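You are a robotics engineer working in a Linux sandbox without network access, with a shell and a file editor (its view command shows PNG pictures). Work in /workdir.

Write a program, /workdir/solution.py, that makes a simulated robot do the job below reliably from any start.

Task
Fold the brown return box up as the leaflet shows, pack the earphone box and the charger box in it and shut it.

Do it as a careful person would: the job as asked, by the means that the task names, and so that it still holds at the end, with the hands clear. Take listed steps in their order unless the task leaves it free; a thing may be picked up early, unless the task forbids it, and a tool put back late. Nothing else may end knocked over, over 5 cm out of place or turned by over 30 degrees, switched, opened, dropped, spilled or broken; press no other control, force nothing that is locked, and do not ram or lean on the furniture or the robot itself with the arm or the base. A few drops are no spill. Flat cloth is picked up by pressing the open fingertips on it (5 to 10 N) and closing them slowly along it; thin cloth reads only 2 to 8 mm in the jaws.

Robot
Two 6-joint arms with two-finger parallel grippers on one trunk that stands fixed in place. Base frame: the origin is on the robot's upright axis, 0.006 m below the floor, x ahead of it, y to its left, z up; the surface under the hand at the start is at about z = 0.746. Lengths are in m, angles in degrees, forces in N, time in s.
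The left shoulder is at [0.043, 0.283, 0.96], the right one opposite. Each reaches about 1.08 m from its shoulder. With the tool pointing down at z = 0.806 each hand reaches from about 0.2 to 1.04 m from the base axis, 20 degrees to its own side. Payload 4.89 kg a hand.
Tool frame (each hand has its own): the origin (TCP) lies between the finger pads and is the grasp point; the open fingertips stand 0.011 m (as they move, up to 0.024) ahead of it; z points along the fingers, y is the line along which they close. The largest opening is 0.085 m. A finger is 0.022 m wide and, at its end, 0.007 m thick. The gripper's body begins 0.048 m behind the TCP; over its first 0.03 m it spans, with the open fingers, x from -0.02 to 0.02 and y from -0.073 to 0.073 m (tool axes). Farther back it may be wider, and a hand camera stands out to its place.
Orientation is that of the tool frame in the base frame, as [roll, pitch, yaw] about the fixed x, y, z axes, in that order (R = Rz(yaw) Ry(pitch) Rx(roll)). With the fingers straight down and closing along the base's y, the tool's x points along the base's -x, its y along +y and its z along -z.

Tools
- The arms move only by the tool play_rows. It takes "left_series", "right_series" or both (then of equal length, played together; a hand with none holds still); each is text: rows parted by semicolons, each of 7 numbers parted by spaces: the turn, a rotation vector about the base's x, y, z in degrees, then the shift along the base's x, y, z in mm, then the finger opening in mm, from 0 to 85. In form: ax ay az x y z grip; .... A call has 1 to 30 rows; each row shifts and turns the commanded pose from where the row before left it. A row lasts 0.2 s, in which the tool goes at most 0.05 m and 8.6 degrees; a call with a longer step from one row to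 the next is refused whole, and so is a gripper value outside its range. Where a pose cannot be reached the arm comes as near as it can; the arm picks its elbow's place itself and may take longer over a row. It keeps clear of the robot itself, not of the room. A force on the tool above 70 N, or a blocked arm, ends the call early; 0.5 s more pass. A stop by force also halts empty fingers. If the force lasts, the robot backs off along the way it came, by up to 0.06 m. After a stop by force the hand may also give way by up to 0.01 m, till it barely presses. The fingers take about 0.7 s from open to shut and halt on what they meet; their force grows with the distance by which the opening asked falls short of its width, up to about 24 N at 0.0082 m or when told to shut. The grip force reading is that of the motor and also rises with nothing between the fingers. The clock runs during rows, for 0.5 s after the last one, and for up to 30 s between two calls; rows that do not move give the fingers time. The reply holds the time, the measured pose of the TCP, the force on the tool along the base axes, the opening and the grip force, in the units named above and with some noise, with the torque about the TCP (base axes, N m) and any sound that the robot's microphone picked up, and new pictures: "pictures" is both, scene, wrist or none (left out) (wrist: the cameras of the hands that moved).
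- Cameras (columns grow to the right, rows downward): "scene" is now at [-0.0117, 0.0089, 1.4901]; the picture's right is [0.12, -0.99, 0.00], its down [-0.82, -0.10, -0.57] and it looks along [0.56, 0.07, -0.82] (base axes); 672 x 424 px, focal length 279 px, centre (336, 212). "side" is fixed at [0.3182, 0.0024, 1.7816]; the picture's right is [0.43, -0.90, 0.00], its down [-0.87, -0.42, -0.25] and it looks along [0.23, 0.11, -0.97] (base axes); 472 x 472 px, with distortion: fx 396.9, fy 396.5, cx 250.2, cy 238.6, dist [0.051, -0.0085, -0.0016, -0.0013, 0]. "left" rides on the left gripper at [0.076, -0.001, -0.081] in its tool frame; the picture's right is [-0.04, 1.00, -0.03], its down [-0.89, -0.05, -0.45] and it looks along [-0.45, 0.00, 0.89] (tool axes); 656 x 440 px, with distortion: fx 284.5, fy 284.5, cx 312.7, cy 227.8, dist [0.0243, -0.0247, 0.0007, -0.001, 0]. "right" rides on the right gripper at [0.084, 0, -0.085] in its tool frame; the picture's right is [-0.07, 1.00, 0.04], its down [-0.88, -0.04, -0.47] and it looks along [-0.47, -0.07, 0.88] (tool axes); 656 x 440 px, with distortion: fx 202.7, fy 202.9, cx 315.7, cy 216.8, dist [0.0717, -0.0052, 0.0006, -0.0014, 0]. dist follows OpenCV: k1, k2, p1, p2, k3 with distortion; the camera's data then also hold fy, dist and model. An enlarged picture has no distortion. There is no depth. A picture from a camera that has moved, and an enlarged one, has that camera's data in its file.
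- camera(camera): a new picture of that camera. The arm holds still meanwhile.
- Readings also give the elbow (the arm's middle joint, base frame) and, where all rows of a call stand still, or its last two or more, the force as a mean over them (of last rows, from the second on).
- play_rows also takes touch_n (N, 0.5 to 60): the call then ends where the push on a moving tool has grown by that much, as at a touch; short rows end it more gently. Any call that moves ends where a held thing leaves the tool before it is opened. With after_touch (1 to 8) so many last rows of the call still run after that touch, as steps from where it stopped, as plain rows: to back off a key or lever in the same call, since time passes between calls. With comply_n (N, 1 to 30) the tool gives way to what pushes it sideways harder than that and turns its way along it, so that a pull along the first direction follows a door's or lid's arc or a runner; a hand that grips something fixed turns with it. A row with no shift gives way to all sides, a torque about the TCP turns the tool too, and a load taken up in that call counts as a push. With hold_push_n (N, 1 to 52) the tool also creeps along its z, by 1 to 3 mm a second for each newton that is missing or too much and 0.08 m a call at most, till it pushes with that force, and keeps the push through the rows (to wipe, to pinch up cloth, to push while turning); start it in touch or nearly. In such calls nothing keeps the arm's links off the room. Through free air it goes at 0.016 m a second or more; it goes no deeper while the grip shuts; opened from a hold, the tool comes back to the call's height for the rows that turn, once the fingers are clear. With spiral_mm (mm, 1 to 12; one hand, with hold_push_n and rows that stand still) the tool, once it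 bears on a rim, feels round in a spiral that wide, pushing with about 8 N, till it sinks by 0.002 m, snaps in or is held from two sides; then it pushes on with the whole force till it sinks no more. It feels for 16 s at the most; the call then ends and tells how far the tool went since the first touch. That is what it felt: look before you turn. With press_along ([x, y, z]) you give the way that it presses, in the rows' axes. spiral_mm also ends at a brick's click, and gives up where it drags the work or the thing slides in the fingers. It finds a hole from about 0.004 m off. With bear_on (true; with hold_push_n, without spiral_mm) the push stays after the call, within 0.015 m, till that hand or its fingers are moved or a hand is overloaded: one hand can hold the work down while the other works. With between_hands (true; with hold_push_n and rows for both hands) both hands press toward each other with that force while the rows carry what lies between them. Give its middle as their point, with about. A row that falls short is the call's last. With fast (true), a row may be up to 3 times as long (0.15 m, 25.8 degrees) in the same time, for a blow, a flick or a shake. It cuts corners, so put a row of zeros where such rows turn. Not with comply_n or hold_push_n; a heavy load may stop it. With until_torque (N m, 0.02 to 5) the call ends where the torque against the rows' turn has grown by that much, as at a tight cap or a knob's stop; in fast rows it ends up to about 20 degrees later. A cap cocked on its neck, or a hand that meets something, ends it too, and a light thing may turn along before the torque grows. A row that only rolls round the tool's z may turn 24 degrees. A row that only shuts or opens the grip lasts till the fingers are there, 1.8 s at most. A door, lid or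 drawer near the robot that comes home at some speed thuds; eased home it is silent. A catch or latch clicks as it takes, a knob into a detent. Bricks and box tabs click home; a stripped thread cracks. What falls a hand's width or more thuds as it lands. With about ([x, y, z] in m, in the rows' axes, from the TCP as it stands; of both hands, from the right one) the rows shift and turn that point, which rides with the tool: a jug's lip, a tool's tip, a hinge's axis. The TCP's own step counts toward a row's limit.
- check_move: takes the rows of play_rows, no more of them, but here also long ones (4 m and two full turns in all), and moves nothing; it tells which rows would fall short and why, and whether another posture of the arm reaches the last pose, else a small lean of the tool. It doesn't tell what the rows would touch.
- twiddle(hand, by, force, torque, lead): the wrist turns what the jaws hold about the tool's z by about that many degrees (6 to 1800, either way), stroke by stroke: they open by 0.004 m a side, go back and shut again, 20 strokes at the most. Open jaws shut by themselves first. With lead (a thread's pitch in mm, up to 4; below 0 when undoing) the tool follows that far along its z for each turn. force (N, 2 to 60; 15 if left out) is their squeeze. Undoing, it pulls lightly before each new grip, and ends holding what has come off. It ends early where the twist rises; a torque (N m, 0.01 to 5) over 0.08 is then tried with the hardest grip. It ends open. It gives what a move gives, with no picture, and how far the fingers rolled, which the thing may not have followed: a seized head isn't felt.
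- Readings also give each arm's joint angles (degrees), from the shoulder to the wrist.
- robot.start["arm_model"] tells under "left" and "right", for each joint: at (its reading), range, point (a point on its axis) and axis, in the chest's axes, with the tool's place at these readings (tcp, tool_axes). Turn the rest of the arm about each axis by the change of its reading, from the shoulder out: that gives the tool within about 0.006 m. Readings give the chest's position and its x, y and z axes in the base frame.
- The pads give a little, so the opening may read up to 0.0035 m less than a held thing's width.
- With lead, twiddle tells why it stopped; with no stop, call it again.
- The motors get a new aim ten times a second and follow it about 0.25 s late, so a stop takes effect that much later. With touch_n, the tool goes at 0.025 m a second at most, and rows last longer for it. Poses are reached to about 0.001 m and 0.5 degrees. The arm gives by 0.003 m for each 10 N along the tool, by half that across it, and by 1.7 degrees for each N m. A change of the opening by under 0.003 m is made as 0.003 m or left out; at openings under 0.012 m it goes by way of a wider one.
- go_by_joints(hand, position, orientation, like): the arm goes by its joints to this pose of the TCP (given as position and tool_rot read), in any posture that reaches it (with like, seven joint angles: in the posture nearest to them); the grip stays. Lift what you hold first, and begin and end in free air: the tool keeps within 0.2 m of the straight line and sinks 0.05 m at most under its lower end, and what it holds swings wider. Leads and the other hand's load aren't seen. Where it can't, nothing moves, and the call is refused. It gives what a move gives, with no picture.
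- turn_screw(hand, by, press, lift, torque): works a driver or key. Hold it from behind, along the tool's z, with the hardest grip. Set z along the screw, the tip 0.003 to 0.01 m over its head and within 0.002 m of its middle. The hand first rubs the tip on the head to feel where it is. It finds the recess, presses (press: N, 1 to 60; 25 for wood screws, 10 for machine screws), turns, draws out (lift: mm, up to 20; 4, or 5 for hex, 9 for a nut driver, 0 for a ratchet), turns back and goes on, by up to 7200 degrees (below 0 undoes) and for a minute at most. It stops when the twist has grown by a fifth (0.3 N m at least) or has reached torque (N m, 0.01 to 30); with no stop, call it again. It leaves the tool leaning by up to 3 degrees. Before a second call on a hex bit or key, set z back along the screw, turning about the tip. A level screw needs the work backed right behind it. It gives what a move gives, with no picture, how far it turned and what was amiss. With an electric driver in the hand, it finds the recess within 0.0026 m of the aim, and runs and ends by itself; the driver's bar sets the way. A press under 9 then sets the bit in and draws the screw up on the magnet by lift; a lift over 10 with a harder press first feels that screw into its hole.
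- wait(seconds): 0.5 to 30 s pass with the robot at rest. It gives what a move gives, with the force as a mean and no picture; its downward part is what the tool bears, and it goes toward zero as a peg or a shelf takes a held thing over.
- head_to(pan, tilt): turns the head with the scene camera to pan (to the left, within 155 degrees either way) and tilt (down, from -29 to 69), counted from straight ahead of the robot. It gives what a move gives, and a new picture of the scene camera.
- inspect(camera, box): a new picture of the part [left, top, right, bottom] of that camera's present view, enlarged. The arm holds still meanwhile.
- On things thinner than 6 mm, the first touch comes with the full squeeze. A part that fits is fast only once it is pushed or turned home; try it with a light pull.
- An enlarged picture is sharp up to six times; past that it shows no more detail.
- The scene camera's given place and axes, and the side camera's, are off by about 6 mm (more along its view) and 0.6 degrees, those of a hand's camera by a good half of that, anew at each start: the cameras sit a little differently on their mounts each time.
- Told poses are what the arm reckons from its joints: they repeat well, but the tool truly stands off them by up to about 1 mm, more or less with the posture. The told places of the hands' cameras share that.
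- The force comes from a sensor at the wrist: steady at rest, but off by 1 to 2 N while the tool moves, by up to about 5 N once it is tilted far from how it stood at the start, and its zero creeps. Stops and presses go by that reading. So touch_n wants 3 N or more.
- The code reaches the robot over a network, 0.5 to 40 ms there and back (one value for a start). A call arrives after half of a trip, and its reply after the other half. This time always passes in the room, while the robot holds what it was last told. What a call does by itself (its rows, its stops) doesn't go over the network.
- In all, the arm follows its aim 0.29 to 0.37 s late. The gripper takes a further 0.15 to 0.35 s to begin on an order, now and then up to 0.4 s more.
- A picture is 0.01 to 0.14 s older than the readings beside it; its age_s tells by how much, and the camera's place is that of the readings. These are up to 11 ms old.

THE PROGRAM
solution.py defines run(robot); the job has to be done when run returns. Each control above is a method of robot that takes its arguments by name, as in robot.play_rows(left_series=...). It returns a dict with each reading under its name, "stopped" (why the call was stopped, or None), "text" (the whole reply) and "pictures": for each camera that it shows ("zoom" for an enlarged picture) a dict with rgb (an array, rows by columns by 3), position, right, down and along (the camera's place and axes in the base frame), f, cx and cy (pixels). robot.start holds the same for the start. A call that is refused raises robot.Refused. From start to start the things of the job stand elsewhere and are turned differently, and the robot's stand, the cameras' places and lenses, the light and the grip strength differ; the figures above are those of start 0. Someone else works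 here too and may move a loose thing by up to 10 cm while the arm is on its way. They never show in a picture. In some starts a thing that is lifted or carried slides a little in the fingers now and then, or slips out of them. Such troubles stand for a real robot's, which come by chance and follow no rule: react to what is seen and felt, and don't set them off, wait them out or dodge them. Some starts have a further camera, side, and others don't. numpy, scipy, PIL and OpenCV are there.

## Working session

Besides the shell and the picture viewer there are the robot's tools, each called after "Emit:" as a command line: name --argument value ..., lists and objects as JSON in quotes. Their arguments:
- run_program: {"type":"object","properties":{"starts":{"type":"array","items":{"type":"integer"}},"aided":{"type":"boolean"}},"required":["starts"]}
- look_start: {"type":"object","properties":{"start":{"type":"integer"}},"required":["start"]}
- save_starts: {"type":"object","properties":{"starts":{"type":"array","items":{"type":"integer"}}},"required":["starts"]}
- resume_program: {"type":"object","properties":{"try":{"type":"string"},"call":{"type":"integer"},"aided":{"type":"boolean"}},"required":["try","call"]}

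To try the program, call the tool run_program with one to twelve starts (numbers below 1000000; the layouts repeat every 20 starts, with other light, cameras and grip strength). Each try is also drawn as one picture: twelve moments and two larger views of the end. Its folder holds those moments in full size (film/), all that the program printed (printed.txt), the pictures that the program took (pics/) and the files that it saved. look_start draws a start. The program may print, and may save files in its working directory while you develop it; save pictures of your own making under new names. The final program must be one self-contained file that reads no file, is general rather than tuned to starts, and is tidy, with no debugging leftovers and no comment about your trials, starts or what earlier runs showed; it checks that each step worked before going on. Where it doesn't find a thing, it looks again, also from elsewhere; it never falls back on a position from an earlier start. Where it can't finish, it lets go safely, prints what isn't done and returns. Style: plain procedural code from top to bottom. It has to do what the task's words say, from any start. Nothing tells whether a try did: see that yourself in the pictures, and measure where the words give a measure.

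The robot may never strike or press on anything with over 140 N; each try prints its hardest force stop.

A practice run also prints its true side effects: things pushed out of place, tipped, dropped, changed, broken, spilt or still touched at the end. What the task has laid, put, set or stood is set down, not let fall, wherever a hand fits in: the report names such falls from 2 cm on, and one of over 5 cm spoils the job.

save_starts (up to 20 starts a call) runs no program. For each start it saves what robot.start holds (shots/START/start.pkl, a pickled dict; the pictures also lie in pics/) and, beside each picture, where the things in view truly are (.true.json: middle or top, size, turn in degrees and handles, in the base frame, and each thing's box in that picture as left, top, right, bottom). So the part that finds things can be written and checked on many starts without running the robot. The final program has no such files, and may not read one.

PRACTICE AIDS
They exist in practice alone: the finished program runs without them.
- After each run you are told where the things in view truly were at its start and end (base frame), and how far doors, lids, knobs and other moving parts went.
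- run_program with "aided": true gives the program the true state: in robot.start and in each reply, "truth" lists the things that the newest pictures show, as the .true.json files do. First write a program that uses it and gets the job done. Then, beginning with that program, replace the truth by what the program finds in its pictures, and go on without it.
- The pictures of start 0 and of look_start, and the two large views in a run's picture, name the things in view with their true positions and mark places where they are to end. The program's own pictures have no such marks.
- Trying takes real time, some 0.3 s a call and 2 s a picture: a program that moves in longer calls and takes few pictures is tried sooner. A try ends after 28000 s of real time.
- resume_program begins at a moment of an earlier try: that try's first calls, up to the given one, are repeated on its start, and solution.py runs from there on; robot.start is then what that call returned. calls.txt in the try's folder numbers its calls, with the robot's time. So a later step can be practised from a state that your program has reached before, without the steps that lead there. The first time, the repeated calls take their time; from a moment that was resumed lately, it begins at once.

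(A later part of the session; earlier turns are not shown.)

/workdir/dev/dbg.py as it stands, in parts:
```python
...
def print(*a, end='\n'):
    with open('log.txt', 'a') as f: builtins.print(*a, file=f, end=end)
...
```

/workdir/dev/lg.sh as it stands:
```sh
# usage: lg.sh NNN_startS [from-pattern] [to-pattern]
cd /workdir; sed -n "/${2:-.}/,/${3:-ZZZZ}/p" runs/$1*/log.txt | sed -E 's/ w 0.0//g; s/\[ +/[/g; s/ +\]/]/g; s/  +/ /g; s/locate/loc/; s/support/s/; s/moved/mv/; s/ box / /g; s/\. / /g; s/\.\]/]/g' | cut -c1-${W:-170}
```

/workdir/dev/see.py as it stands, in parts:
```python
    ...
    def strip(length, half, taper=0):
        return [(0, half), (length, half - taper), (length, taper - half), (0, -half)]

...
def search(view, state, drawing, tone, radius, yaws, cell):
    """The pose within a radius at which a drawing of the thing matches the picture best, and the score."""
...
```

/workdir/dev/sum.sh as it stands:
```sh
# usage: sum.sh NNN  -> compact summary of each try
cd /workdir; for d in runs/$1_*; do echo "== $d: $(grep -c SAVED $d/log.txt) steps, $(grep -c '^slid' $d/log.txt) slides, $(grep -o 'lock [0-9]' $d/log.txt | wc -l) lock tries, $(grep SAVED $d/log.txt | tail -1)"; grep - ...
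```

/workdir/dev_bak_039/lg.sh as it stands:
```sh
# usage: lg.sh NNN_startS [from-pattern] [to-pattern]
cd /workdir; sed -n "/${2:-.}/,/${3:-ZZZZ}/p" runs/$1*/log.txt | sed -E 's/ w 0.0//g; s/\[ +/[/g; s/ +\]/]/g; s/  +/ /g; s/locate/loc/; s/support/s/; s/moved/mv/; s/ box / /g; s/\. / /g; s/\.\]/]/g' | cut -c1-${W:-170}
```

```bash
cd /workdir; sh dev/sum.sh 043; W=200 sh dev/lg.sh 043_start11 . "SAVED step3"
```

```text
== runs/043_start1: 10 steps, 1 slides, 0 lock tries, SAVED step9 t=871.7
TROUBLE the inner wall's tabs do not hold
163:  side 0.92  bw=87 l=92 ls=89 rs=90 fw=86 iw=90 lw=104 rw=104 f=88
== runs/043_start10: 10 steps, 2 slides, 1 lock tries, SAVED step9 t=851.2
150:  side 0.98  bw=87 l=92 ls=90 rs=89 fw=86 iw=90 lw=105 rw=104 f=88
== runs/043_start11: 6 steps, 3 slides, 4 lock tries, SAVED step5 t=592.9
STOPPED t=482 stopped in row 23 (right hand): the force on the tool passed its limit at 71 N (the readings are from after the stop); the commanded pos
TROUBLE a hand has run into something
TROUBLE the box has moved away
TROUBLE the box has moved away
TROUBLE the return box is not to be seen
110:Stopped, because the return box is not to be seen. Not done: fold the back wall; fold the lid's wings and flap; pack the earphone box; pack the ch
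== runs/043_start13: 10 steps, 2 slides, 1 lock tries, SAVED step9 t=900.5
TROUBLE the inner wall's tabs do not hold
TROUBLE the charger box is not between the fingers
176:  side 0.99  bw=86 l=92 ls=90 rs=90 fw=87 iw=90 lw=97 rw=98 f=88
== runs/043_start19: 10 steps, 4 slides, 0 lock tries, SAVED step9 t=850.6
159:  side 0.98  bw=87 l=92 ls=90 rs=89 fw=87 iw=90 lw=106 rw=105 f=88
== runs/043_start3: 10 steps, 1 slides, 1 lock tries, SAVED step9 t=829.4
148:  side 0.97  bw=87 l=91 ls=90 rs=89 fw=89 iw=90 lw=105 rw=104 f=88
survey 1.00 x=530.7 y=-46.3 z=738.6 yaw=-27.1 W=168.0 D=145.0 H=54.4 base=0.0 back wall=0.0 lid=0.0 ear over H=5.3 inner wall over H=-2.6 wing over H=-8.5 flap over H=-8.4 [-0.6 4.7 -8.6 -0.4 -0.3 0.1
=> T [0.1 0.4 0.1] 0 0 | est 
 T END [0.1 0.4 0.1] 0 0 
SAVED step0 t=57.4
 loc 25 0.96/1.00 mv [0.5 -0.5] 0.0 => T [-0.4 0.9 0.1] 0 0 | est 
 find earphone 25 0.1 find earphone 120 0.17 find earphone 520 0.82 s 1.00 => err [-1.7 -1 0.4 -0.4 -0.2]
 find charger 25 0.0 find charger 120 0.5 find charger 520 0.85 s 1.00 => err [-2.6 0.2 -0.2 -0.7 -0.1]
 loc 25 0.84/0.83 mv [-0.3 0.1] 0.0 => T [-0.1 0.8 0.1] 0 0 | est 
squeeze -5.4 floor -1.2 t=83 | l [-0 143.4 -0.1] err [0.1 4.1 1.1] F [-2.3 11.7 2.8]
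arc t=89 | l [0.4 114.5 46.7] err [0.5 2.8 3.8] F [-2.6 9.3 9.1]
 loc 25 0.95/1.00 0.90/0.80 0.91/0.80 mv [0.2 -0.5] -0.3 => T [0 0.8 0.1] 0 0 lfe=-43 | est ls=95
 shape {'left side': np.float64(94.85590854180221)} [0 -5031 -5472 -5834 -5825 -5624 -5174 -4488 -3502 -2193 -636 -188]
 loc 25 0.96/0.99 mv [0 -0.1] 0.0 => T [0 0.9 0.1] 0 0 | est ls=95
 find earphone 25 0.82 s 1.00 => err [-1.7 -1.1 0.4 -0.4 -0.2]
 find charger 25 0.87 s 1.00 => err [-2.6 0.3 -0.2 -0.8 -0.1]
room: cost 86 at 531 -48 -27 -> 8 at 500 -30 -8
slid t=130 | l [-6.6 84 19.1] err [-1.7 -0.6 1.1] F [0.1 0.1 0] w 2.7
 loc 25 0.98/1.00 mv [-0.4 -0.6] 0.3 => T [0.4 0.6 0.1] -0 0 ls=90 | est ls=90
 find earphone 25 0.82 s 1.00 => err [-1.8 -1.1 0.4 -0.4 -0.2]
 find charger 25 0.87 s 1.00 => err [-2.5 0.2 -0.2 -0.7 -0.1]
room: cost 7 at 500 -31 -8 -> 8 at 500 -30 -8
 loc 25 0.92/0.85 mv [0 0.1] -0.0 => T [0.4 0.5 0.1] -0 0 lbe=-43 | est ls=90
squeeze -6.3 floor -0.9 t=160 | r [0.9 -142.2 -0.4] err [1 -3.9 0.5] F [-0 -13 5.9]
arc t=165 | r [1.1 -115 45.1] err [1.2 -3.7 2.8] F [-2.6 -10.6 11.9]
 loc 25 0.97/1.00 0.92/0.84 0.90/0.80 mv [0.2 0.2] 0.1 => T [0 1 0.1] -0 0 rbe=-43 rfe=-43 rs=95 | est ls=90 rs=95
 shape {'right side': np.float64(94.9352350881999)} [0 -8217 -8312 -8186 -7773 -7080 -6198 -5232 -3792 -2197 -498 -5]
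 T END [0 1 0.1] -0 0 lfe=-43 ls=90 rbe=-43 rfe=-43 rs=95
SAVED step1 t=195.8
 loc 25 0.90/0.86 mv [0 0.1] 0.0 => T [-0 0.9 0.1] -0 0 lbe=-43 | est ls=90 rs=95
 loc 25 0.98/1.00 mv [-0 -0.7] -0.2 => T [0.1 0.7 0.1] -0 0 lfe=84 ls=92 | est ls=91 rs=95
 shape {'left back ear': np.float64(85.2685705197616)} [0 -1131 -344 -150]
 shape {'left front ear': np.float64(84.01704072227747)} [0 -1768 -631 -132]
 loc 25 0.93/0.90 mv [-0.1 0.1] -0.0 => T [0.2 0.6 0.1] -0 0 lbe=87 | est ls=91 rs=95
 loc 25 0.87/0.54 loc 120 0.97/0.97 mv [-37 40.7] -4.3 => T [0.4 0.3 0.1] 0 0 rbe=5 | est ls=91 rs=95
 shape {'right back ear': np.float64(85.0)} [0 -1024 -261 -135]
 shape {'right front ear': np.float64(85.0)} [0 -114 -254 -135]
 T END [0.4 0.3 0.1] 0 0 lbe=87 lfe=84 ls=92 rbe=5 rfe=-43 rs=95
SAVED step2 t=298.1
 loc 25 0.98/0.98 mv [0 -0.3] 0.0 => T [0.4 0.5 0.1] 0 0 | est ls=91 rs=94
 find earphone 25 0.82 s 1.00 => err [-1.7 -1.1 0.4 -0.3 -0.2]
 find charger 25 0.87 s 1.00 => err [-2.5 0.3 -0.2 -0.8 -0.1]
room: cost 48 at 469 15 -12 -> 3 at 480 -40 -4
slid t=307 | r [-4.5 -83.4 18] err [0.5 1.1 -0] F [-0.1 1 0.2] w 2.7
 loc 25 0.97/0.94 mv [-0.8 -0.5] 0.3 => T [-0.2 0.4 0.1] -0 0 rs=90 | est ls=91 rs=89
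 find earphone 25 0.82 s 1.00 => err [-1.8 -1.1 0.4 -0.4 -0.2]
 find charger 25 0.87 s 1.00 => err [-2.6 0.3 -0.2 -0.8 -0.1]
room: cost 28 at 479 -40 -4 -> 8 at 490 -40 -8
slid t=319 | l [-5 84.3 18] err [0 -0.2 -0] F [-0.1 0.1 -0.2] w 2.7
 loc 25 0.97/0.95 mv [0.2 -0.4] 0.1 => T [-0.2 0.4 0.1] -0 0 ls=90 | est ls=90 rs=89
 loc 25 0.85/0.84 mv [0.2 0.2] 0.1 => T [-0.4 0.2 0.1] -0 0 | est ls=90 rs=89
squeeze -5.0 floor -1.1 t=347 | l [-189.6 -0.1 -0.3] err [-3 -0.1 0.8] F [-12.6 -0 5.5]
arc t=352 | l [-158.9 -0.2 44.5] err [-0.3 -0 2.9] F [-7.4 1.5 9.8]
 T lifted [-0.5 0.4 0.1] -0 0 iw=26
under t=359 | l [-156 29.6 7.4] err [-1.3 -0.3 1.3] F [-3.3 0.4 2.8]
 T [-0.5 0.4 0.1] -0 0 iw=49 wt=8
pass 1 t=362 | l [-73.5 29.7 70] err [-0 -0.3 2.7] F [-2.3 0.1 6.4]
 T [-0.5 0.4 0.1] -0 0 fw=84 iw=40 lfe=89 ls=88 rfe=-56
pass 2 t=367 | l [-77.4 30.5 83.3] err [-0.6 0.4 -2] F [-1 -0.8 0.5]
 T [-0.5 0.4 0.1] -0 0 fw=80 iw=31 rfe=-47 rs=88 wt=4
bent t=369 | l [-66 29.9 81.6] err [-0.3 -0.2 -1.7] F [-1.1 0.4 0.7]
 T [-0.5 0.4 0.1] -0 0 fw=85 iw=36 rfe=-55 wt=6
bent t=370 | l [-56.6 30.4 73.7] err [0.1 0.3 0.3] F [-0.8 0.5 4.4]
 T [-0.5 0.4 0.1] -0 0 fw=87 iw=52 rs=84 wt=11
bent t=372 | l [-52.3 30.2 64.6] err [0.3 -0 1.1] F [-0.4 0 7.5]
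 T [-0.5 0.4 0.1] -0 0 iw=74 wt=14
bent t=374 | l [-49.7 30.5 56.3] err [0 0.5 0.9] F [-1 -0.9 6.6]
 T [-0.5 0.4 0.1] -0 0 iw=99
bent t=375 | l [-47.5 30.5 47.7] err [0.1 0.5 0.3] F [0.3 0.5 5.2]
 T [-0.5 0.4 0.1] -0 0 iw=116 rfe=-52 wt=12
bent t=376 | l [-45.1 30.6 40.1] err [1.5 0.5 1.6] F [2.4 1.2 8.1]
 T [-0.5 0.4 0.1] -0 0 iw=127
 T released [-0.5 0.4 0.1] -0 0 fw=48 iw=66 lfe=86 rfe=-44 wt=3
 loc 25 0.95/0.62 0.97/0.92 0.97/0.94 0.95/0.57 0.93/0.55 0.90/0.60 0.87/0.59 0.85/0.59 mv [-0.6 -0.2] -0.1 => T [0.1 0.6 0.1] -0 0 | est ls=89 rs=83 fw=46 iw=64
 T END [0.1 0.6 0.1] -0 0 fw=48 iw=66 ls=89 rbe=5 rfe=-44 rs=84 wt=3
SAVED step3 t=388.8
 loc 25 0.97/0.94 mv [0.1 -0.3] 0.0 => T [0 0.9 0.1] -0 0 | est ls=89 rs=83 fw=46 iw=61
 find earphone 25 0.82 s 1.00 => err [-1.7 -1.1 0.4 -0.4 -0.2]
 find charger 25 0.87 s 1.00 => err [-2.6 0.3 -0.2 -0.8 -0]
room: cost 8 at 491 -41 -8 -> 2 at 460 -40 0
 loc 25 0.82/0.84 mv [-0.4 0] 0.1 => T [0.4 0.9 0.1] -0 0 lbe=87 lfe=86 | est ls=89 rs=83 fw=47 iw=59
upright t=412 | l [-45.5 30.2 76.8] err [-1.4 0.2 0.9] F [-3.8 -0.6 2.6] w 85.1 | r [51.3 18.1 6.8] err [2.2 0.1 -0.5] F [-1.2 0 29.1]
 T [0.4 0.9 0.1] -0 0 fw=86 lfe=89 rfe=-52
 STOPPED t=417 stopped in row 9 (left hand): the held thing left the tool; the commanded pose is now the measured one
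 STOPPED t=418 stopped in row 6 (left hand): the held thing left the tool; the commanded pose is now the measured one
 STOPPED t=421 stopped in row 5 (left hand): the held thing left the tool; the commanded pose is now the measured one
 STOPPED t=424 stopped in row 6 (left hand): the held thing left the tool; the commanded pose is now the measured one
rolled t=430 | l [-67.2 29.7 13.9] err [1 -0.4 -0.1] F [6.6 2.3 -0.2] w 13.3 | r [51 18.3 6.8] err [1.9 0.3 -0.5] F [-2.4 -0.5 30.3]
 T [0.4 0.9 0.1] -0 0 fw=91 iw=127 rfe=-69 wt=46
 lock 28 14 lock 28 10.7 lock 28 0 TEXT t=444 heard: click, click
 lock 28 14 loc 25 0.97/0.93 0.95/0.92 0.94/0.54 0.92/0.59 0.90/0.57 0.88/0.62 0.85/0.61 0.83/0.61 mv [-2.7 0.6] -0.5 => T [1.1 -0 1.1] 0 1 iw=86 rfe=-63 wt=93 | est ls=90 rs=84 fw=89 iw=90
 T END [1.1 -0 1.1] 0 1 iw=86 ls=90 rbe=5 rfe=-63 rs=85 wt=93
SAVED step4 t=457.6
 loc 25 0.94/0.88 mv [0 -0.6] 0.1 => T [1.1 0.6 0.1] 0 0 bw=-2 lbe=87 lfe=90 | est ls=90 rs=85 fw=86 iw=90
 STOPPED t=482 stopped in row 23 (right hand): the force on the tool passed its limit at 71 N (the readings are from after the stop); the commanded pose is now the measured one
TROUBLE a hand has run into something
 T [44.5 0.8 90.1] 0 45 fw=90 l=46 rfe=-66
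 loc 25 0.90/0.53 loc 120 0.90/0.64 loc 520 0.94/0.72 mv [26.3 -1.1] 1.0 => T [0.3 -0.7 1.1] 0 1 rfe=-63 | est ls=91 rs=84 fw=87 iw=90
TROUBLE the has mv away
 T [0.3 -0.7 1.1] 0 1 
 loc 25 0.92/0.62 loc 120 0.92/0.65 mv [11.5 0.5] -0.1 => T [-10.2 -1.1 13.1] 0 4 bw=-5 l=9 | est ls=89 rs=81 fw=87 iw=90
TROUBLE the has mv away
 T [-10.2 -1.1 13.1] 0 4 
 loc 25 0.92/0.54 loc 120 0.92/0.66 mv [0.4 0.2] -0.0 => T [-10.6 -1.2 14.1] 0 4 | est ls=89 rs=81 fw=86 iw=90
tipped t=550 | l [208.7 26.5 6.3] err [9.4 0.8 -0.6] F [32 -9.6 30] | r [79.9 2.7 152.5] err [-0.8 2.8 8.4] F [-27.4 -0.5 21.5]
 T [126.2 1.3 93.1] 0 57 bw=-86 iw=96 l=143 lbe=172 ls=88 rfe=-44 wt=83
 loc 25 0.75/0.10 0.61/0.08 loc 120 0.82/0.18 0.69/0.10 loc 520 0.86/0.51 0.83/0.21 loc 300 0.87/0.45 0.84/0.53 loc 300 0.67/0.30 0.57/0.13 loc 300 0.86/0.32 0.82/0.43 loc 300 0.78/0.31 0.71/0.27 TROU
 T [20.6 14.9 37.1] 3 4 bw=-58 lbe=104 rfe=-34 rs=20
 T END [20.6 14.9 37.1] 3 4 fw=90 iw=97 ls=89 rbe=4 rfe=-34 rs=20 wt=82
SAVED step5 t=592.9
Stopped, because the return is not to be seen Not done: fold the back wall; fold the lid's wings and flap; pack the earphone box; pack the charger box; shut the lid.
```

View /workdir/runs/043_start11/film.png

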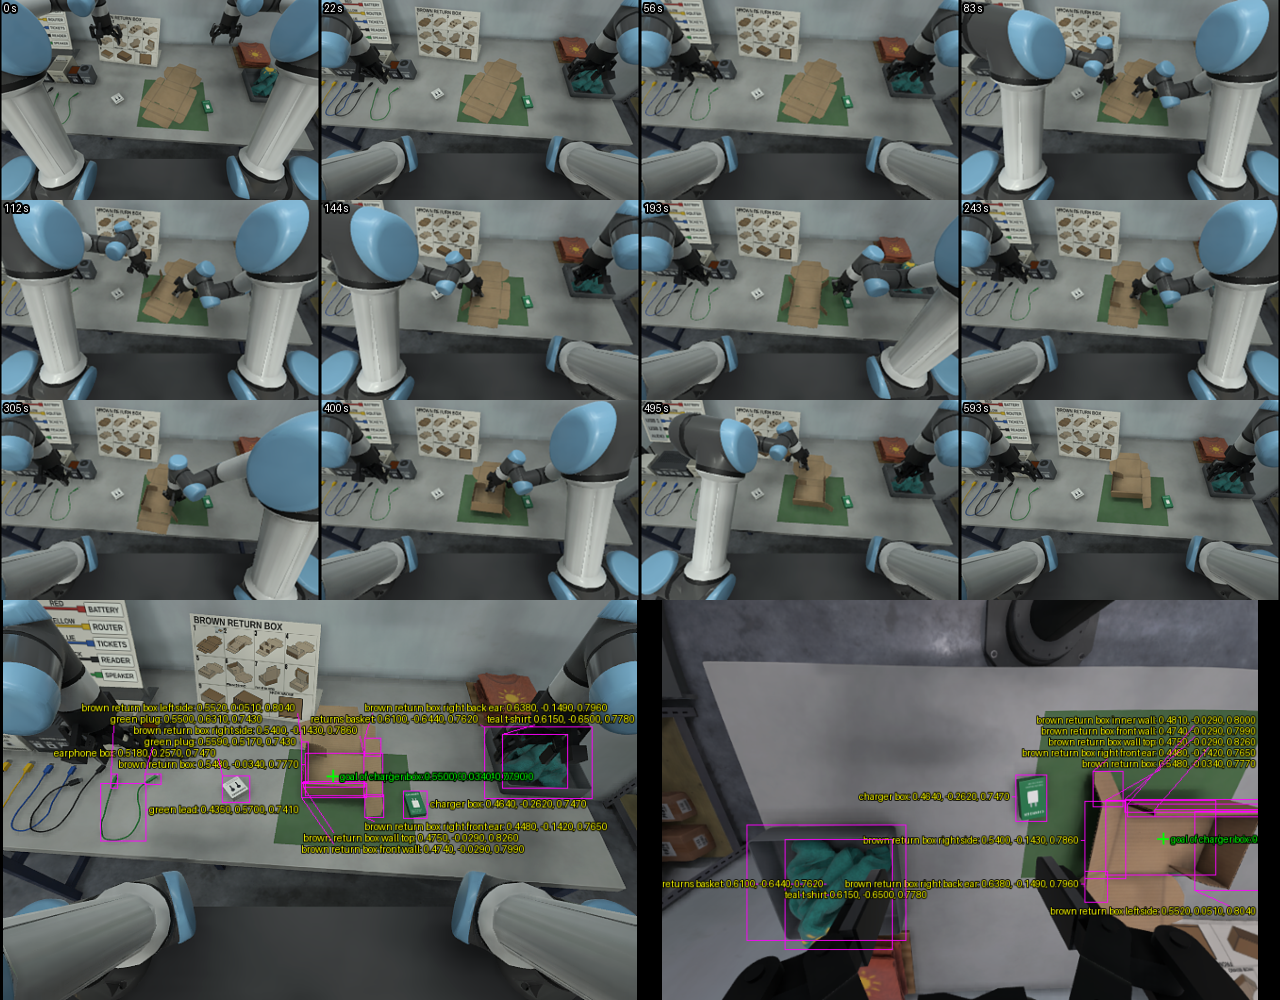

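```bash
cd /workdir && awk '$2>244 && $2<300' runs/043_start11/calls.txt | cut -c1-170; ls runs/043_start11/ runs/043_start11/film | head -40; cat runs/043_start11/printed.txt | head; grep -n "mv \[" runs/04[03]*/log.txt | sed -E 's/.*(runs[^:]*).*/&/' | python3 -c "
import sys,re
for l in sys.stdin:
    m=re.search(r'mv \[\s*(\S+)\s+(\S+)\s*\] (\S+)',l)
    if m and (float(m[1])**2+float(m[2].strip(']'))**2)>100: print(l.split(':')[0],l.split(':')[1],m[0])
"
```

```text
104 247.3 s play_rows
105 247.3 s inspect
106 251.9 s play_rows
107 255.6 s play_rows
108 258.0 s play_rows
109 258.0 s inspect
110 261.8 s play_rows
111 268.5 s play_rows
112 271.3 s play_rows
113 273.5 s play_rows
114 280.1 s play_rows
115 283.8 s play_rows
116 287.6 s play_rows
117 290.5 s play_rows
118 295.3 s play_rows
119 298.1 s play_rows
120 298.1 s inspect
121 298.4 s inspect
122 298.8 s camera
123 298.8 s inspect
124 299.0 s inspect
125 299.1 s inspect
126 299.2 s inspect
runs/043_start11/:
calls.txt
film
film.png
log.txt
pics
printed.txt
solution.py
step0.pkl
step1.pkl
step2.pkl
step3.pkl
step4.pkl
step5.pkl

runs/043_start11/film:
00_0s.png
01_22s.png
02_56s.png
03_83s.png
04_112s.png
05_144s.png
06_193s.png
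07_243s.png
08_305s.png
09_400s.png
10_495s.png
11_593s.png
runs/040_start3/log.txt 153 mv [14.3 -5.8] -5.3
runs/043_start11/log.txt 34 mv [-37.   40.7] -4.3
runs/043_start11/log.txt 97 mv [26.3 -1.1] 1.0
runs/043_start11/log.txt 100 mv [11.5  0.5] -0.1
runs/043_start19/log.txt 36 mv [-9.1  8. ] 0.7
```

```bash
cd /workdir && W=200 sh dev/lg.sh 043_start13 "SAVED step2" "SAVED step4" | grep -v -E "find (ear|char)|^room"; W=200 sh dev/lg.sh 043_start13 "SAVED step7" "SAVED step8"
```

```text
SAVED step2 t=301.5
 loc 25 0.98/0.99 mv [0.1 0.1] 0.0 => T [0.9 0.8 -0.1] 1 0 | est ls=92 rs=90
slid t=308 | l [-4.4 86.5 17.3] err [0.6 -0.5 -0.7] F [0.5 0.8 -0.4] w 2.6
 loc 25 0.98/1.00 mv [-0.1 -0.4] 0.1 => T [0.1 1.4 -0.1] -0 0 ls=90 | est ls=90 rs=91
 loc 25 0.86/0.88 mv [0.1 0.4] 0.1 => T [0.9 1 -0.1] -0 0 lbe=86 | est ls=90 rs=90
squeeze -7.1 floor -1.3 t=338 | l [-172 0.6 -0.2] err [-3.5 0.6 1.1] F [-12.6 0.4 5.2]
arc t=343 | l [-147.9 0.5 39.1] err [-3.1 0.6 4] F [-12.7 3.6 14]
 T lifted [0.8 0.5 -0.1] -0 0 iw=20
under t=349 | l [-144.5 30.6 6.8] err [-0.5 0.6 0.8] F [-3.5 -0.5 1.5]
 T [0.8 0.5 -0.1] -0 0 fw=7 iw=38 wt=9
pass 1 t=352 | l [-69.5 29.8 62.8] err [-0.1 -0.2 1.8] F [-2.9 1 4.4]
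 T [0.8 0.5 -0.1] -0 0 fw=86 iw=31 lfe=89 rfe=89
pass 2 t=358 | l [-72.2 30.5 77.4] err [-0.2 0.5 -1.7] F [-2.7 0.4 1.8]
 T [0.8 0.5 -0.1] -0 0 fw=80 iw=26 wt=5
bent t=360 | l [-60.9 30.6 75.1] err [-0.1 0.6 -2.1] F [-2.9 0.5 2.1]
 T [0.8 0.5 -0.1] -0 0 fw=88 iw=29
bent t=362 | l [-52.6 30.4 66.8] err [-0.8 0.4 -0.4] F [-3.6 0.8 4.9]
 T [0.8 0.5 -0.1] -0 0 fw=90 iw=42 wt=13
bent t=363 | l [-46.8 30.3 58.4] err [0.9 0.4 1.2] F [-1.4 1.3 9]
 T [0.8 0.5 -0.1] -0 0 iw=50 wt=33
bent t=365 | l [-44.2 30.3 50] err [0.6 0.1 0.8] F [-2.2 3.3 8.4]
 T [0.8 0.5 -0.1] -0 0 iw=45 wt=62
bent t=366 | l [-41.9 30.2 42.3] err [0.8 0.1 1.1] F [-0.1 -0.8 7.8]
 T [0.8 0.5 -0.1] -0 0 iw=40 wt=84
bent t=368 | l [-40.2 29.6 33.7] err [1.3 -0.3 1.5] F [1.3 -1.4 7.4]
 T [0.8 0.5 -0.1] -0 0 fw=88 wt=97
 T released [0.8 0.5 -0.1] -0 0 fw=51 iw=24 lfe=87 rfe=87 wt=49
 loc 25 0.97/0.66 0.98/1.00 0.97/1.00 0.95/0.62 0.93/0.60 0.91/0.66 0.88/0.68 0.86/0.66 mv [-0.7 -0.8] -0.1 => T [0.5 1.3 -0.1] -0 0 | est ls=90 rs=90 fw=49 iw=33
 T END [0.5 1.3 -0.1] -0 0 iw=24 lfe=87 ls=90 rbe=88 rfe=87 rs=90 wt=49
SAVED step3 t=379.7
 loc 25 0.98/0.99 mv [-0.1 -0.3] -0.0 => T [0.6 1.6 -0.1] -0 0 | est ls=90 rs=90 fw=49 iw=30
 loc 25 0.84/0.89 mv [0.1 0.4] 0.1 => T [0.5 1.2 -0.1] -0 0 fw=51 lbe=86 | est ls=90 rs=89 fw=49 iw=26
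upright t=404 | l [-39.9 30.2 70.2] err [-0.7 0.2 0.5] F [-4.1 1.3 3.2] w 85.1 | r [45.9 17.4 6.3] err [2.1 0.3 -0.7] F [-0.9 -0.2 29.1]
 T [0.5 1.2 -0.1] -0 0 fw=87 lfe=89 rfe=89
 STOPPED t=412 stopped in row 7 (left hand): the held thing left the tool; the commanded pose is now the measured one
rolled t=419 | l [-59.4 29.5 16.2] err [4 -0.4 2.2] F [6.2 1 5.6] w 19.5 | r [46.1 17.5 6.3] err [2.3 0.4 -0.7] F [-0.7 -0.2 29.2]
 T [0.5 1.2 -0.1] -0 0 fw=89 iw=74 wt=89
 loc 25 0.97/0.72 0.98/1.00 0.98/1.00 0.95/0.63 0.93/0.61 0.91/0.66 0.88/0.67 0.87/0.66 mv [-6.2 0.6] -0.1 => T [0.7 0.6 -0.1] -0 0 iw=43 lfe=87 rfe=87 | est ls=90 rs=90 fw=49 iw=33
TROUBLE the inner wall's tabs do not hold
 T [0.7 0.6 -0.1] -0 0 
 loc 25 0.98/1.00 mv [-0.1 -0.2] 0.0 => T [0.7 0.8 -0.1] -0 0 | est ls=90 rs=90 fw=49 iw=32
 loc 25 0.84/0.89 mv [0.2 0.3] 0.1 => T [0.5 0.4 -0.1] -0 0 fw=51 wt=54 | est ls=90 rs=89 fw=49 iw=29
upright t=459 | l [-39.9 30.4 70.2] err [-0.7 0.3 0.4] F [-3.5 0.3 1.4] w 85.1 | r [46.5 17.5 6.4] err [2.2 -0.1 -0.6] F [-0.5 -0.3 29.4]
 T [0.5 0.4 -0.1] -0 0 fw=87 lfe=90 rfe=90
 STOPPED t=468 stopped in row 7 (left hand): the held thing left the tool; the commanded pose is now the measured one
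 STOPPED t=470 stopped in row 7 (left hand): the held thing left the tool; the commanded pose is now the measured one
rolled t=474 | l [-60.9 30 14.5] err [2.5 -0 0.5] F [7.4 -0 1.2] w 16.8 | r [46.6 17.9 6.7] err [2.2 0.3 -0.4] F [0.1 0.2 31.4]
 T [0.5 1.4 -0.1] -0 0 iw=90 wt=78
 TEXT t=483 heard: click, click
 lock 28 14 loc 25 0.98/1.00 0.96/0.94 0.96/0.59 0.93/0.61 0.92/0.60 0.90/0.65 0.87/0.66 0.85/0.65 mv [-0.9 0] -0.0 => T [1.4 0.4 -0.1] -0 0 wt=94 | est ls=90 rs=90 fw=88 iw=90
 T END [1.4 0.4 -0.1] -0 0 lfe=90 ls=90 rbe=88 rfe=90 rs=90 wt=94
SAVED step4 t=496.5
SAVED step7 t=773.7
 loc 25 0.95/0.99 mv [0 0.1] -0.0 => T [1.8 1.1 -0.1] -0 0 | est bw=13 ls=90 rs=89 fw=87 iw=90 lw=97 rw=98 f=68
 find charger 25 0.92 s 1.00 => err [-3.7 -0.6 0.1 -0.1 -1.5]
 find charger 25 0.88 s 0.92 => err [-3.7 -0.5 0.1 -0.1 -1.3]
grip 45.9: 0.1 N t=786 | r [7.1 -262.7 6] err [-0.3 -0.3 -0] F [0.5 -0 0.3] w 45.9
grip 42.8: 0.1 N t=787 | r [7.6 -262.6 6.3] err [0.2 -0.2 0.3] F [-0.2 0.4 0.5] w 42.9
TROUBLE the charger is not between the fingers
 T [1.8 1.1 -0.1] -0 0 bw=12 fw=89 iw=85 lbe=86 rlw=102
 loc 25 0.95/1.00 mv [-0 0.1] -0.0 => T [1.8 1.1 -0.1] -0 0 | est bw=13 ls=90 rs=89 fw=88 iw=90 lw=98 rw=98 f=68
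 find charger 25 0.23 find charger 120 0.9 s 0.99 => err [-3.6 -1.3 -0.4 -0.1 -1.2]
 find charger 25 0.86 s 0.88 => err [-3.6 -1.4 -0.5 0 -1.2]
grip 46.0: 3.8 N t=803 | r [53.9 -193.9 6.2] err [0.1 -0.5 0.2] F [0 0.6 0] w 47.9
down t=812 | r [2.9 -34.9 7.6] err [0 0 0] F [-0.1 0.2 -0.2] w 47.9
 loc 25 0.91/1.00 mv [0.2 0.1] -0.0 => T [1.6 1 -0.1] -0 0 | est bw=13 ls=90 rs=89 fw=87 iw=90 lw=96 rw=99 f=69
 find charger 25 0.89 s 1.00 => err [-1.8 -1.1 -0.2 0 -1.3]
 T END [1.6 1 -0.1] -0 0 lfe=90 ls=90 rbe=88 rfe=90 rs=90 wt=94
SAVED step8 t=818.0
```

```bash
cd /workdir && for s in 1 3 10 13 19; do echo == $s; head -1 runs/043_start$s/log.txt | cut -c50-160; W=150 sh dev/lg.sh 043_start$s/ "SAVED step0" "SAVED step2" | grep -E "END|loc 25" | tail -6| sed -E 's/loc 25 \S+//'; done
```

```text
== 1
.5 D=145.2 H=55.9 base=0.0 back wall=0.0 lid=0.0 ear over H=6.7 inner wall over H=-2.6 wing over H=-8.4 flap ov
== 3
86.3 D=156.2 H=56.1 base=0.0 back wall=0.0 lid=0.0 ear over H=6.8 inner wall over H=-2.6 wing over H=-8.9 flap 
== 10
6.1 D=154.0 H=52.2 base=0.0 back wall=0.0 lid=0.0 ear over H=7.0 inner wall over H=-3.1 wing over H=-8.7 flap o
== 13
3.0 D=135.5 H=48.2 base=0.0 back wall=0.0 lid=0.0 ear over H=11.9 inner wall over H=-1.3 wing over H=-9.0 flap 
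== 19
63.2 D=156.3 H=53.7 base=0.0 back wall=0.0 lid=0.0 ear over H=4.1 inner wall over H=-3.7 wing over H=-8.7 flap sed: can't read runs/043_start1/*/log.txt: No such file or directory
sed: can't read runs/043_start3/*/log.txt: No such file or directory
sed: can't read runs/043_start10/*/log.txt: No such file or directory
sed: can't read runs/043_start13/*/log.txt: No such file or directory
sed: can't read runs/043_start19/*/log.txt: No such file or directory
```

```bash
cd /workdir && sed -i 's#runs/$1\*/log.txt#runs/$1/log.txt#' dev/lg.sh; for s in 1 3 10 13 19; do echo == $s; W=150 sh dev/lg.sh 043_start$s "SAVED step0" "SAVED step2" | grep -E "END|loc 25" | tail -6| sed -E 's/loc 25 \S+//; s/=> T \[[^]]*\]//; s/\| est.*//'; done
```

```text
== 1
 T END [-0.7 -0.2 0.1] 0 0 lbe=-43 lfe=-44 ls=90 rbe=-44 rfe=-44 rs=96
  mv [0.2 0.1] 0.0  0 0 
  mv [-0.3 -0.8] -0.2  0 0 lfe=84 ls=92 
  mv [-0 -0.1] -0.0  0 0 lbe=87 
  mv [-0.4 1.9] 0.3  0 0 rfe=86 rs=91 
 T END [-0.2 -0.4 0.1] 0 0 lfe=84 ls=92 rfe=86 rs=91
== 3
 T END [0.9 -0.6 -0.4] 0 0 lfe=-43 ls=90 rbe=-44 rfe=-44 rs=96
  mv [0.1 -0.1] 0.0  0 0 lbe=-43 
  mv [-0.1 -0.5] -0.1  0 0 lfe=84 ls=92 
  mv [0.1 -0.1] -0.0  0 0 lbe=88 
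  mv [-0.8 2.2] 1.1  0 0 rbe=91 rfe=85 rs=91 
 T END [0.6 -0.1 -0.4] 0 0 lfe=84 ls=92 rbe=91 rfe=85 rs=91
== 10
 T END [-0 0.4 0.3] 0 0 rbe=-43 rfe=-43 rs=95
  mv [0.2 0.1] 0.0  -0 0 lbe=-42 lfe=-42 ls=90 
  mv [-0.6 -0.4] -0.1  0 0 
  mv [0.4 -0.3] -0.0  0 0 lbe=87 lfe=86 ls=92 
  mv [-0.3 2] 1.4  -0 0 rbe=89 rfe=85 rs=90 
 T END [0.3 0 -0.7] -0 0 rbe=89 rfe=85 rs=90
== 13
 T END [1 0.7 -0.1] 0 0 lbe=-43 lfe=-43 ls=90 rbe=-43 rfe=-42 rs=95
  mv [0.4 0.3] 0.0  0 0 
  mv [-0.9 -0.6] -0.1  0 0 lfe=85 ls=92 
  mv [0.2 -0.3] -0.0  0 0 lbe=87 
  mv [-1.6 1.4] 0.7  1 0 rbe=88 rfe=86 rs=91 
 T END [1.1 0.9 -0.1] 1 0 lfe=85 ls=92 rbe=88 rfe=86 rs=91
== 19
 T END [0.8 -0.7 0.3] 0 0 rbe=-44 rfe=-44 rs=96
  mv [0.2 0.1] 0.1  -0 0 lbe=-43 lfe=-43 ls=90 
  mv [-0.8 -0.9] -0.0  0 0 
  mv [0.3 0] -0.0  0 0 lbe=88 lfe=85 ls=92 
  mv [-9.1 8] 0.7  0 0 rbe=93 rfe=91 rs=84 
 T END [0.1 -0.2 0.3] 0 0 rbe=93 rfe=91 rs=84
```

```bash
cd /workdir && W=200 sh dev/lg.sh 043_start1 "pass 2" "SAVED step4" | grep -v -E "find (ear|char)|^room" | sed -E 's/loc 25 [0-9./ ]+//; s/T( [a-zA-Z]+)? \[[^]]*\]/T\1/; s/\| r .*//'; for s in 3 10 19; do echo == $s;  W=200 sh dev/lg.sh 043_start$s "released" "SAVED step4" | grep -A1 -E "released|rolled|lock" | grep -v "^--" | sed -E 's/loc 25 [0-9./ ]+//; s/T( [a-zA-Z]+)? \[[^]]*\]/T\1/; s/\| r .*//; s/\| est.*//'; done
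```

```text
pass 2 t=345 | l [-77.5 30 84.8] err [-0.8 -0 -2] F [-2.8 -1.2 0.3]
 T 0 0 fw=81 iw=30 rs=89 wt=3
bent t=346 | l [-66.8 29.7 83.9] err [-1.1 -0.3 -1] F [-2.5 -1.4 1.1]
 T 0 0 fw=87 iw=32
bent t=348 | l [-58.5 29.5 74.7] err [-1.8 -0.5 -0.2] F [-4.1 -1 3.7]
 T 0 0 fw=90 iw=44 wt=10
bent t=350 | l [-53.6 29.3 67.2] err [-0.9 -0.7 2.3] F [-3.5 1.1 8.7]
 T 0 0 iw=57 wt=22
bent t=351 | l [-50.7 29.6 58.7] err [-1 -0.5 1.8] F [-2.2 0.8 8.1]
 T 0 0 wt=50
bent t=353 | l [-47.2 29.7 51.1] err [0.4 -0.3 2.2] F [-0 0.7 8.4]
 T 0 0 iw=52 wt=71
bent t=354 | l [-45.8 29.2 42.1] err [0.9 -0.7 2.2] F [1.5 -0.1 7.7]
 T 0 0 fw=88 iw=50 wt=87
 T released 0 0 fw=51 iw=30 lfe=87 rfe=87 wt=44
 mv [-1.1 -1.4] -0.0 => T 0 0 | est ls=89 rs=89 fw=49 iw=32
 T END 0 0 iw=30 lfe=87 ls=90 rbe=90 rfe=87 rs=90
SAVED step3 t=367.3
 mv [-0.1 -0.2] 0.0 => T 0 0 | est ls=89 rs=89 fw=49 iw=28
 mv [-0 0.1] 0.0 => T -0 0 fw=51 lbe=87 wt=44 | est ls=89 rs=89 fw=50 iw=26
upright t=390 | l [-44.4 29.7 77.8] err [-0.3 -0.2 0.3] F [-4.4 -0.4 1.1] w 85.3 
 T -0 0 fw=89 lfe=90 rfe=90
rolled t=405 | l [-64.9 29.8 15.4] err [3 -0.2 1.4] F [6.7 0.3 3.4] w 20.0 
 T -0 0 iw=81 wt=85
 mv [0.6 -0.7] -0.4 => T 0 0 iw=47 lfe=88 rfe=88 | est ls=90 rs=90 fw=50 iw=34
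TROUBLE the inner wall's tabs do not hold
 T 0 0 
 mv [-0.1 -0.1] -0.0 => T 0 0 | est ls=90 rs=90 fw=50 iw=34
 mv [0 0] 0.0 => T 0 0 fw=52 wt=52 | est ls=90 rs=90 fw=50 iw=34
upright t=444 | l [-44.3 30.2 78.3] err [-0.2 0.2 0.8] F [-4.1 -2 -1.3] w 85.3 
 T 0 0 fw=89 lfe=90 rfe=90
 STOPPED t=453 stopped in row 7 (left hand): the held thing left the tool; the commanded pose is now the measured one
 STOPPED t=455 stopped in row 7 (left hand): the held thing left the tool; the commanded pose is now the measured one
 STOPPED t=457 stopped in row 5 (left hand): the held thing left the tool; the commanded pose is now the measured one
rolled t=460 | l [-66.7 30 14] err [1.3 0.1 0] F [5.6 0.6 0.5] w 15.1 
 T 0 0 iw=99 wt=73
 TEXT t=466 heard: click, click
 mv [0.2 0.4] 0.0 => T 0 0 | est ls=89 rs=90 fw=87 iw=90
 T END 0 0 lfe=90 ls=90 rfe=90 rs=90
SAVED step4 t=479.8
== 3
 T released 0 0 fw=51 iw=29 lfe=87 rfe=87 wt=45
 mv [-1.4 -0.3] -0.1 => T 0 0 
rolled t=408 | l [-70.7 29.5 16.8] err [2.8 -0.4 2.8] F [4.2 0.8 3.2] w 15.6 
 T 0 0 fw=89 iw=97 wt=74
 lock 28 14 mv [0.4 0.2] 0.4 => T -0 0 wt=94 
 T END -0 0 ls=90 rbe=91 rfe=90 rs=90 wt=94
== 10
 T released -0 0 fw=51 iw=33 lfe=87 rfe=87 wt=40
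 mv [-1.1 -1.3] 0.1 => T -0 0 
rolled t=431 | l [-69.7 29.6 16.3] err [2.8 -0.4 2.3] F [7.8 -0.2 3.8] w 15.2 
 T -0 0 iw=96 wt=75
 lock 28 14 mv [-0.2 0.3] -0.3 => T -0 0 fw=90 iw=85 wt=94 
 T END -0 0 fw=90 iw=85 rbe=89 rfe=90 rs=90 wt=94
== 19
 T released -0 0 fw=51 iw=28 lfe=87 wt=46
 mv [-1.2 -0.3] -0.0 => T -0 0 
rolled t=425 | l [-74.3 29.7 12.7] err [0 0 0] F [-0.2 -0.1 -0.3] w 13.5 
 T -0 0 fw=90 iw=101 wt=78
```

```bash
cd /workdir && grep -n -E "find .* 120" runs/03[6-9]*/log.txt runs/04*/log.txt | grep -v " 520 " | cut -c1-150; grep -n -E "left the tool" runs/04[03]*/log.txt | awk -F't=' '{split($2,a," "); if (a[1]>520) print}' | cut -c1-160
```

```text
runs/036_start2/log.txt:7:  find charger box 25 0.03   find charger box 120 0.87 support 0.99 => err [-1.2 -0.2 -0.5 -0.9 -1.9]
runs/043_start13/log.txt:146:  find charger box 25 0.23   find charger box 120 0.9 support 0.99 => err [-3.6 -1.3 -0.4 -0.1 -1.2]
```

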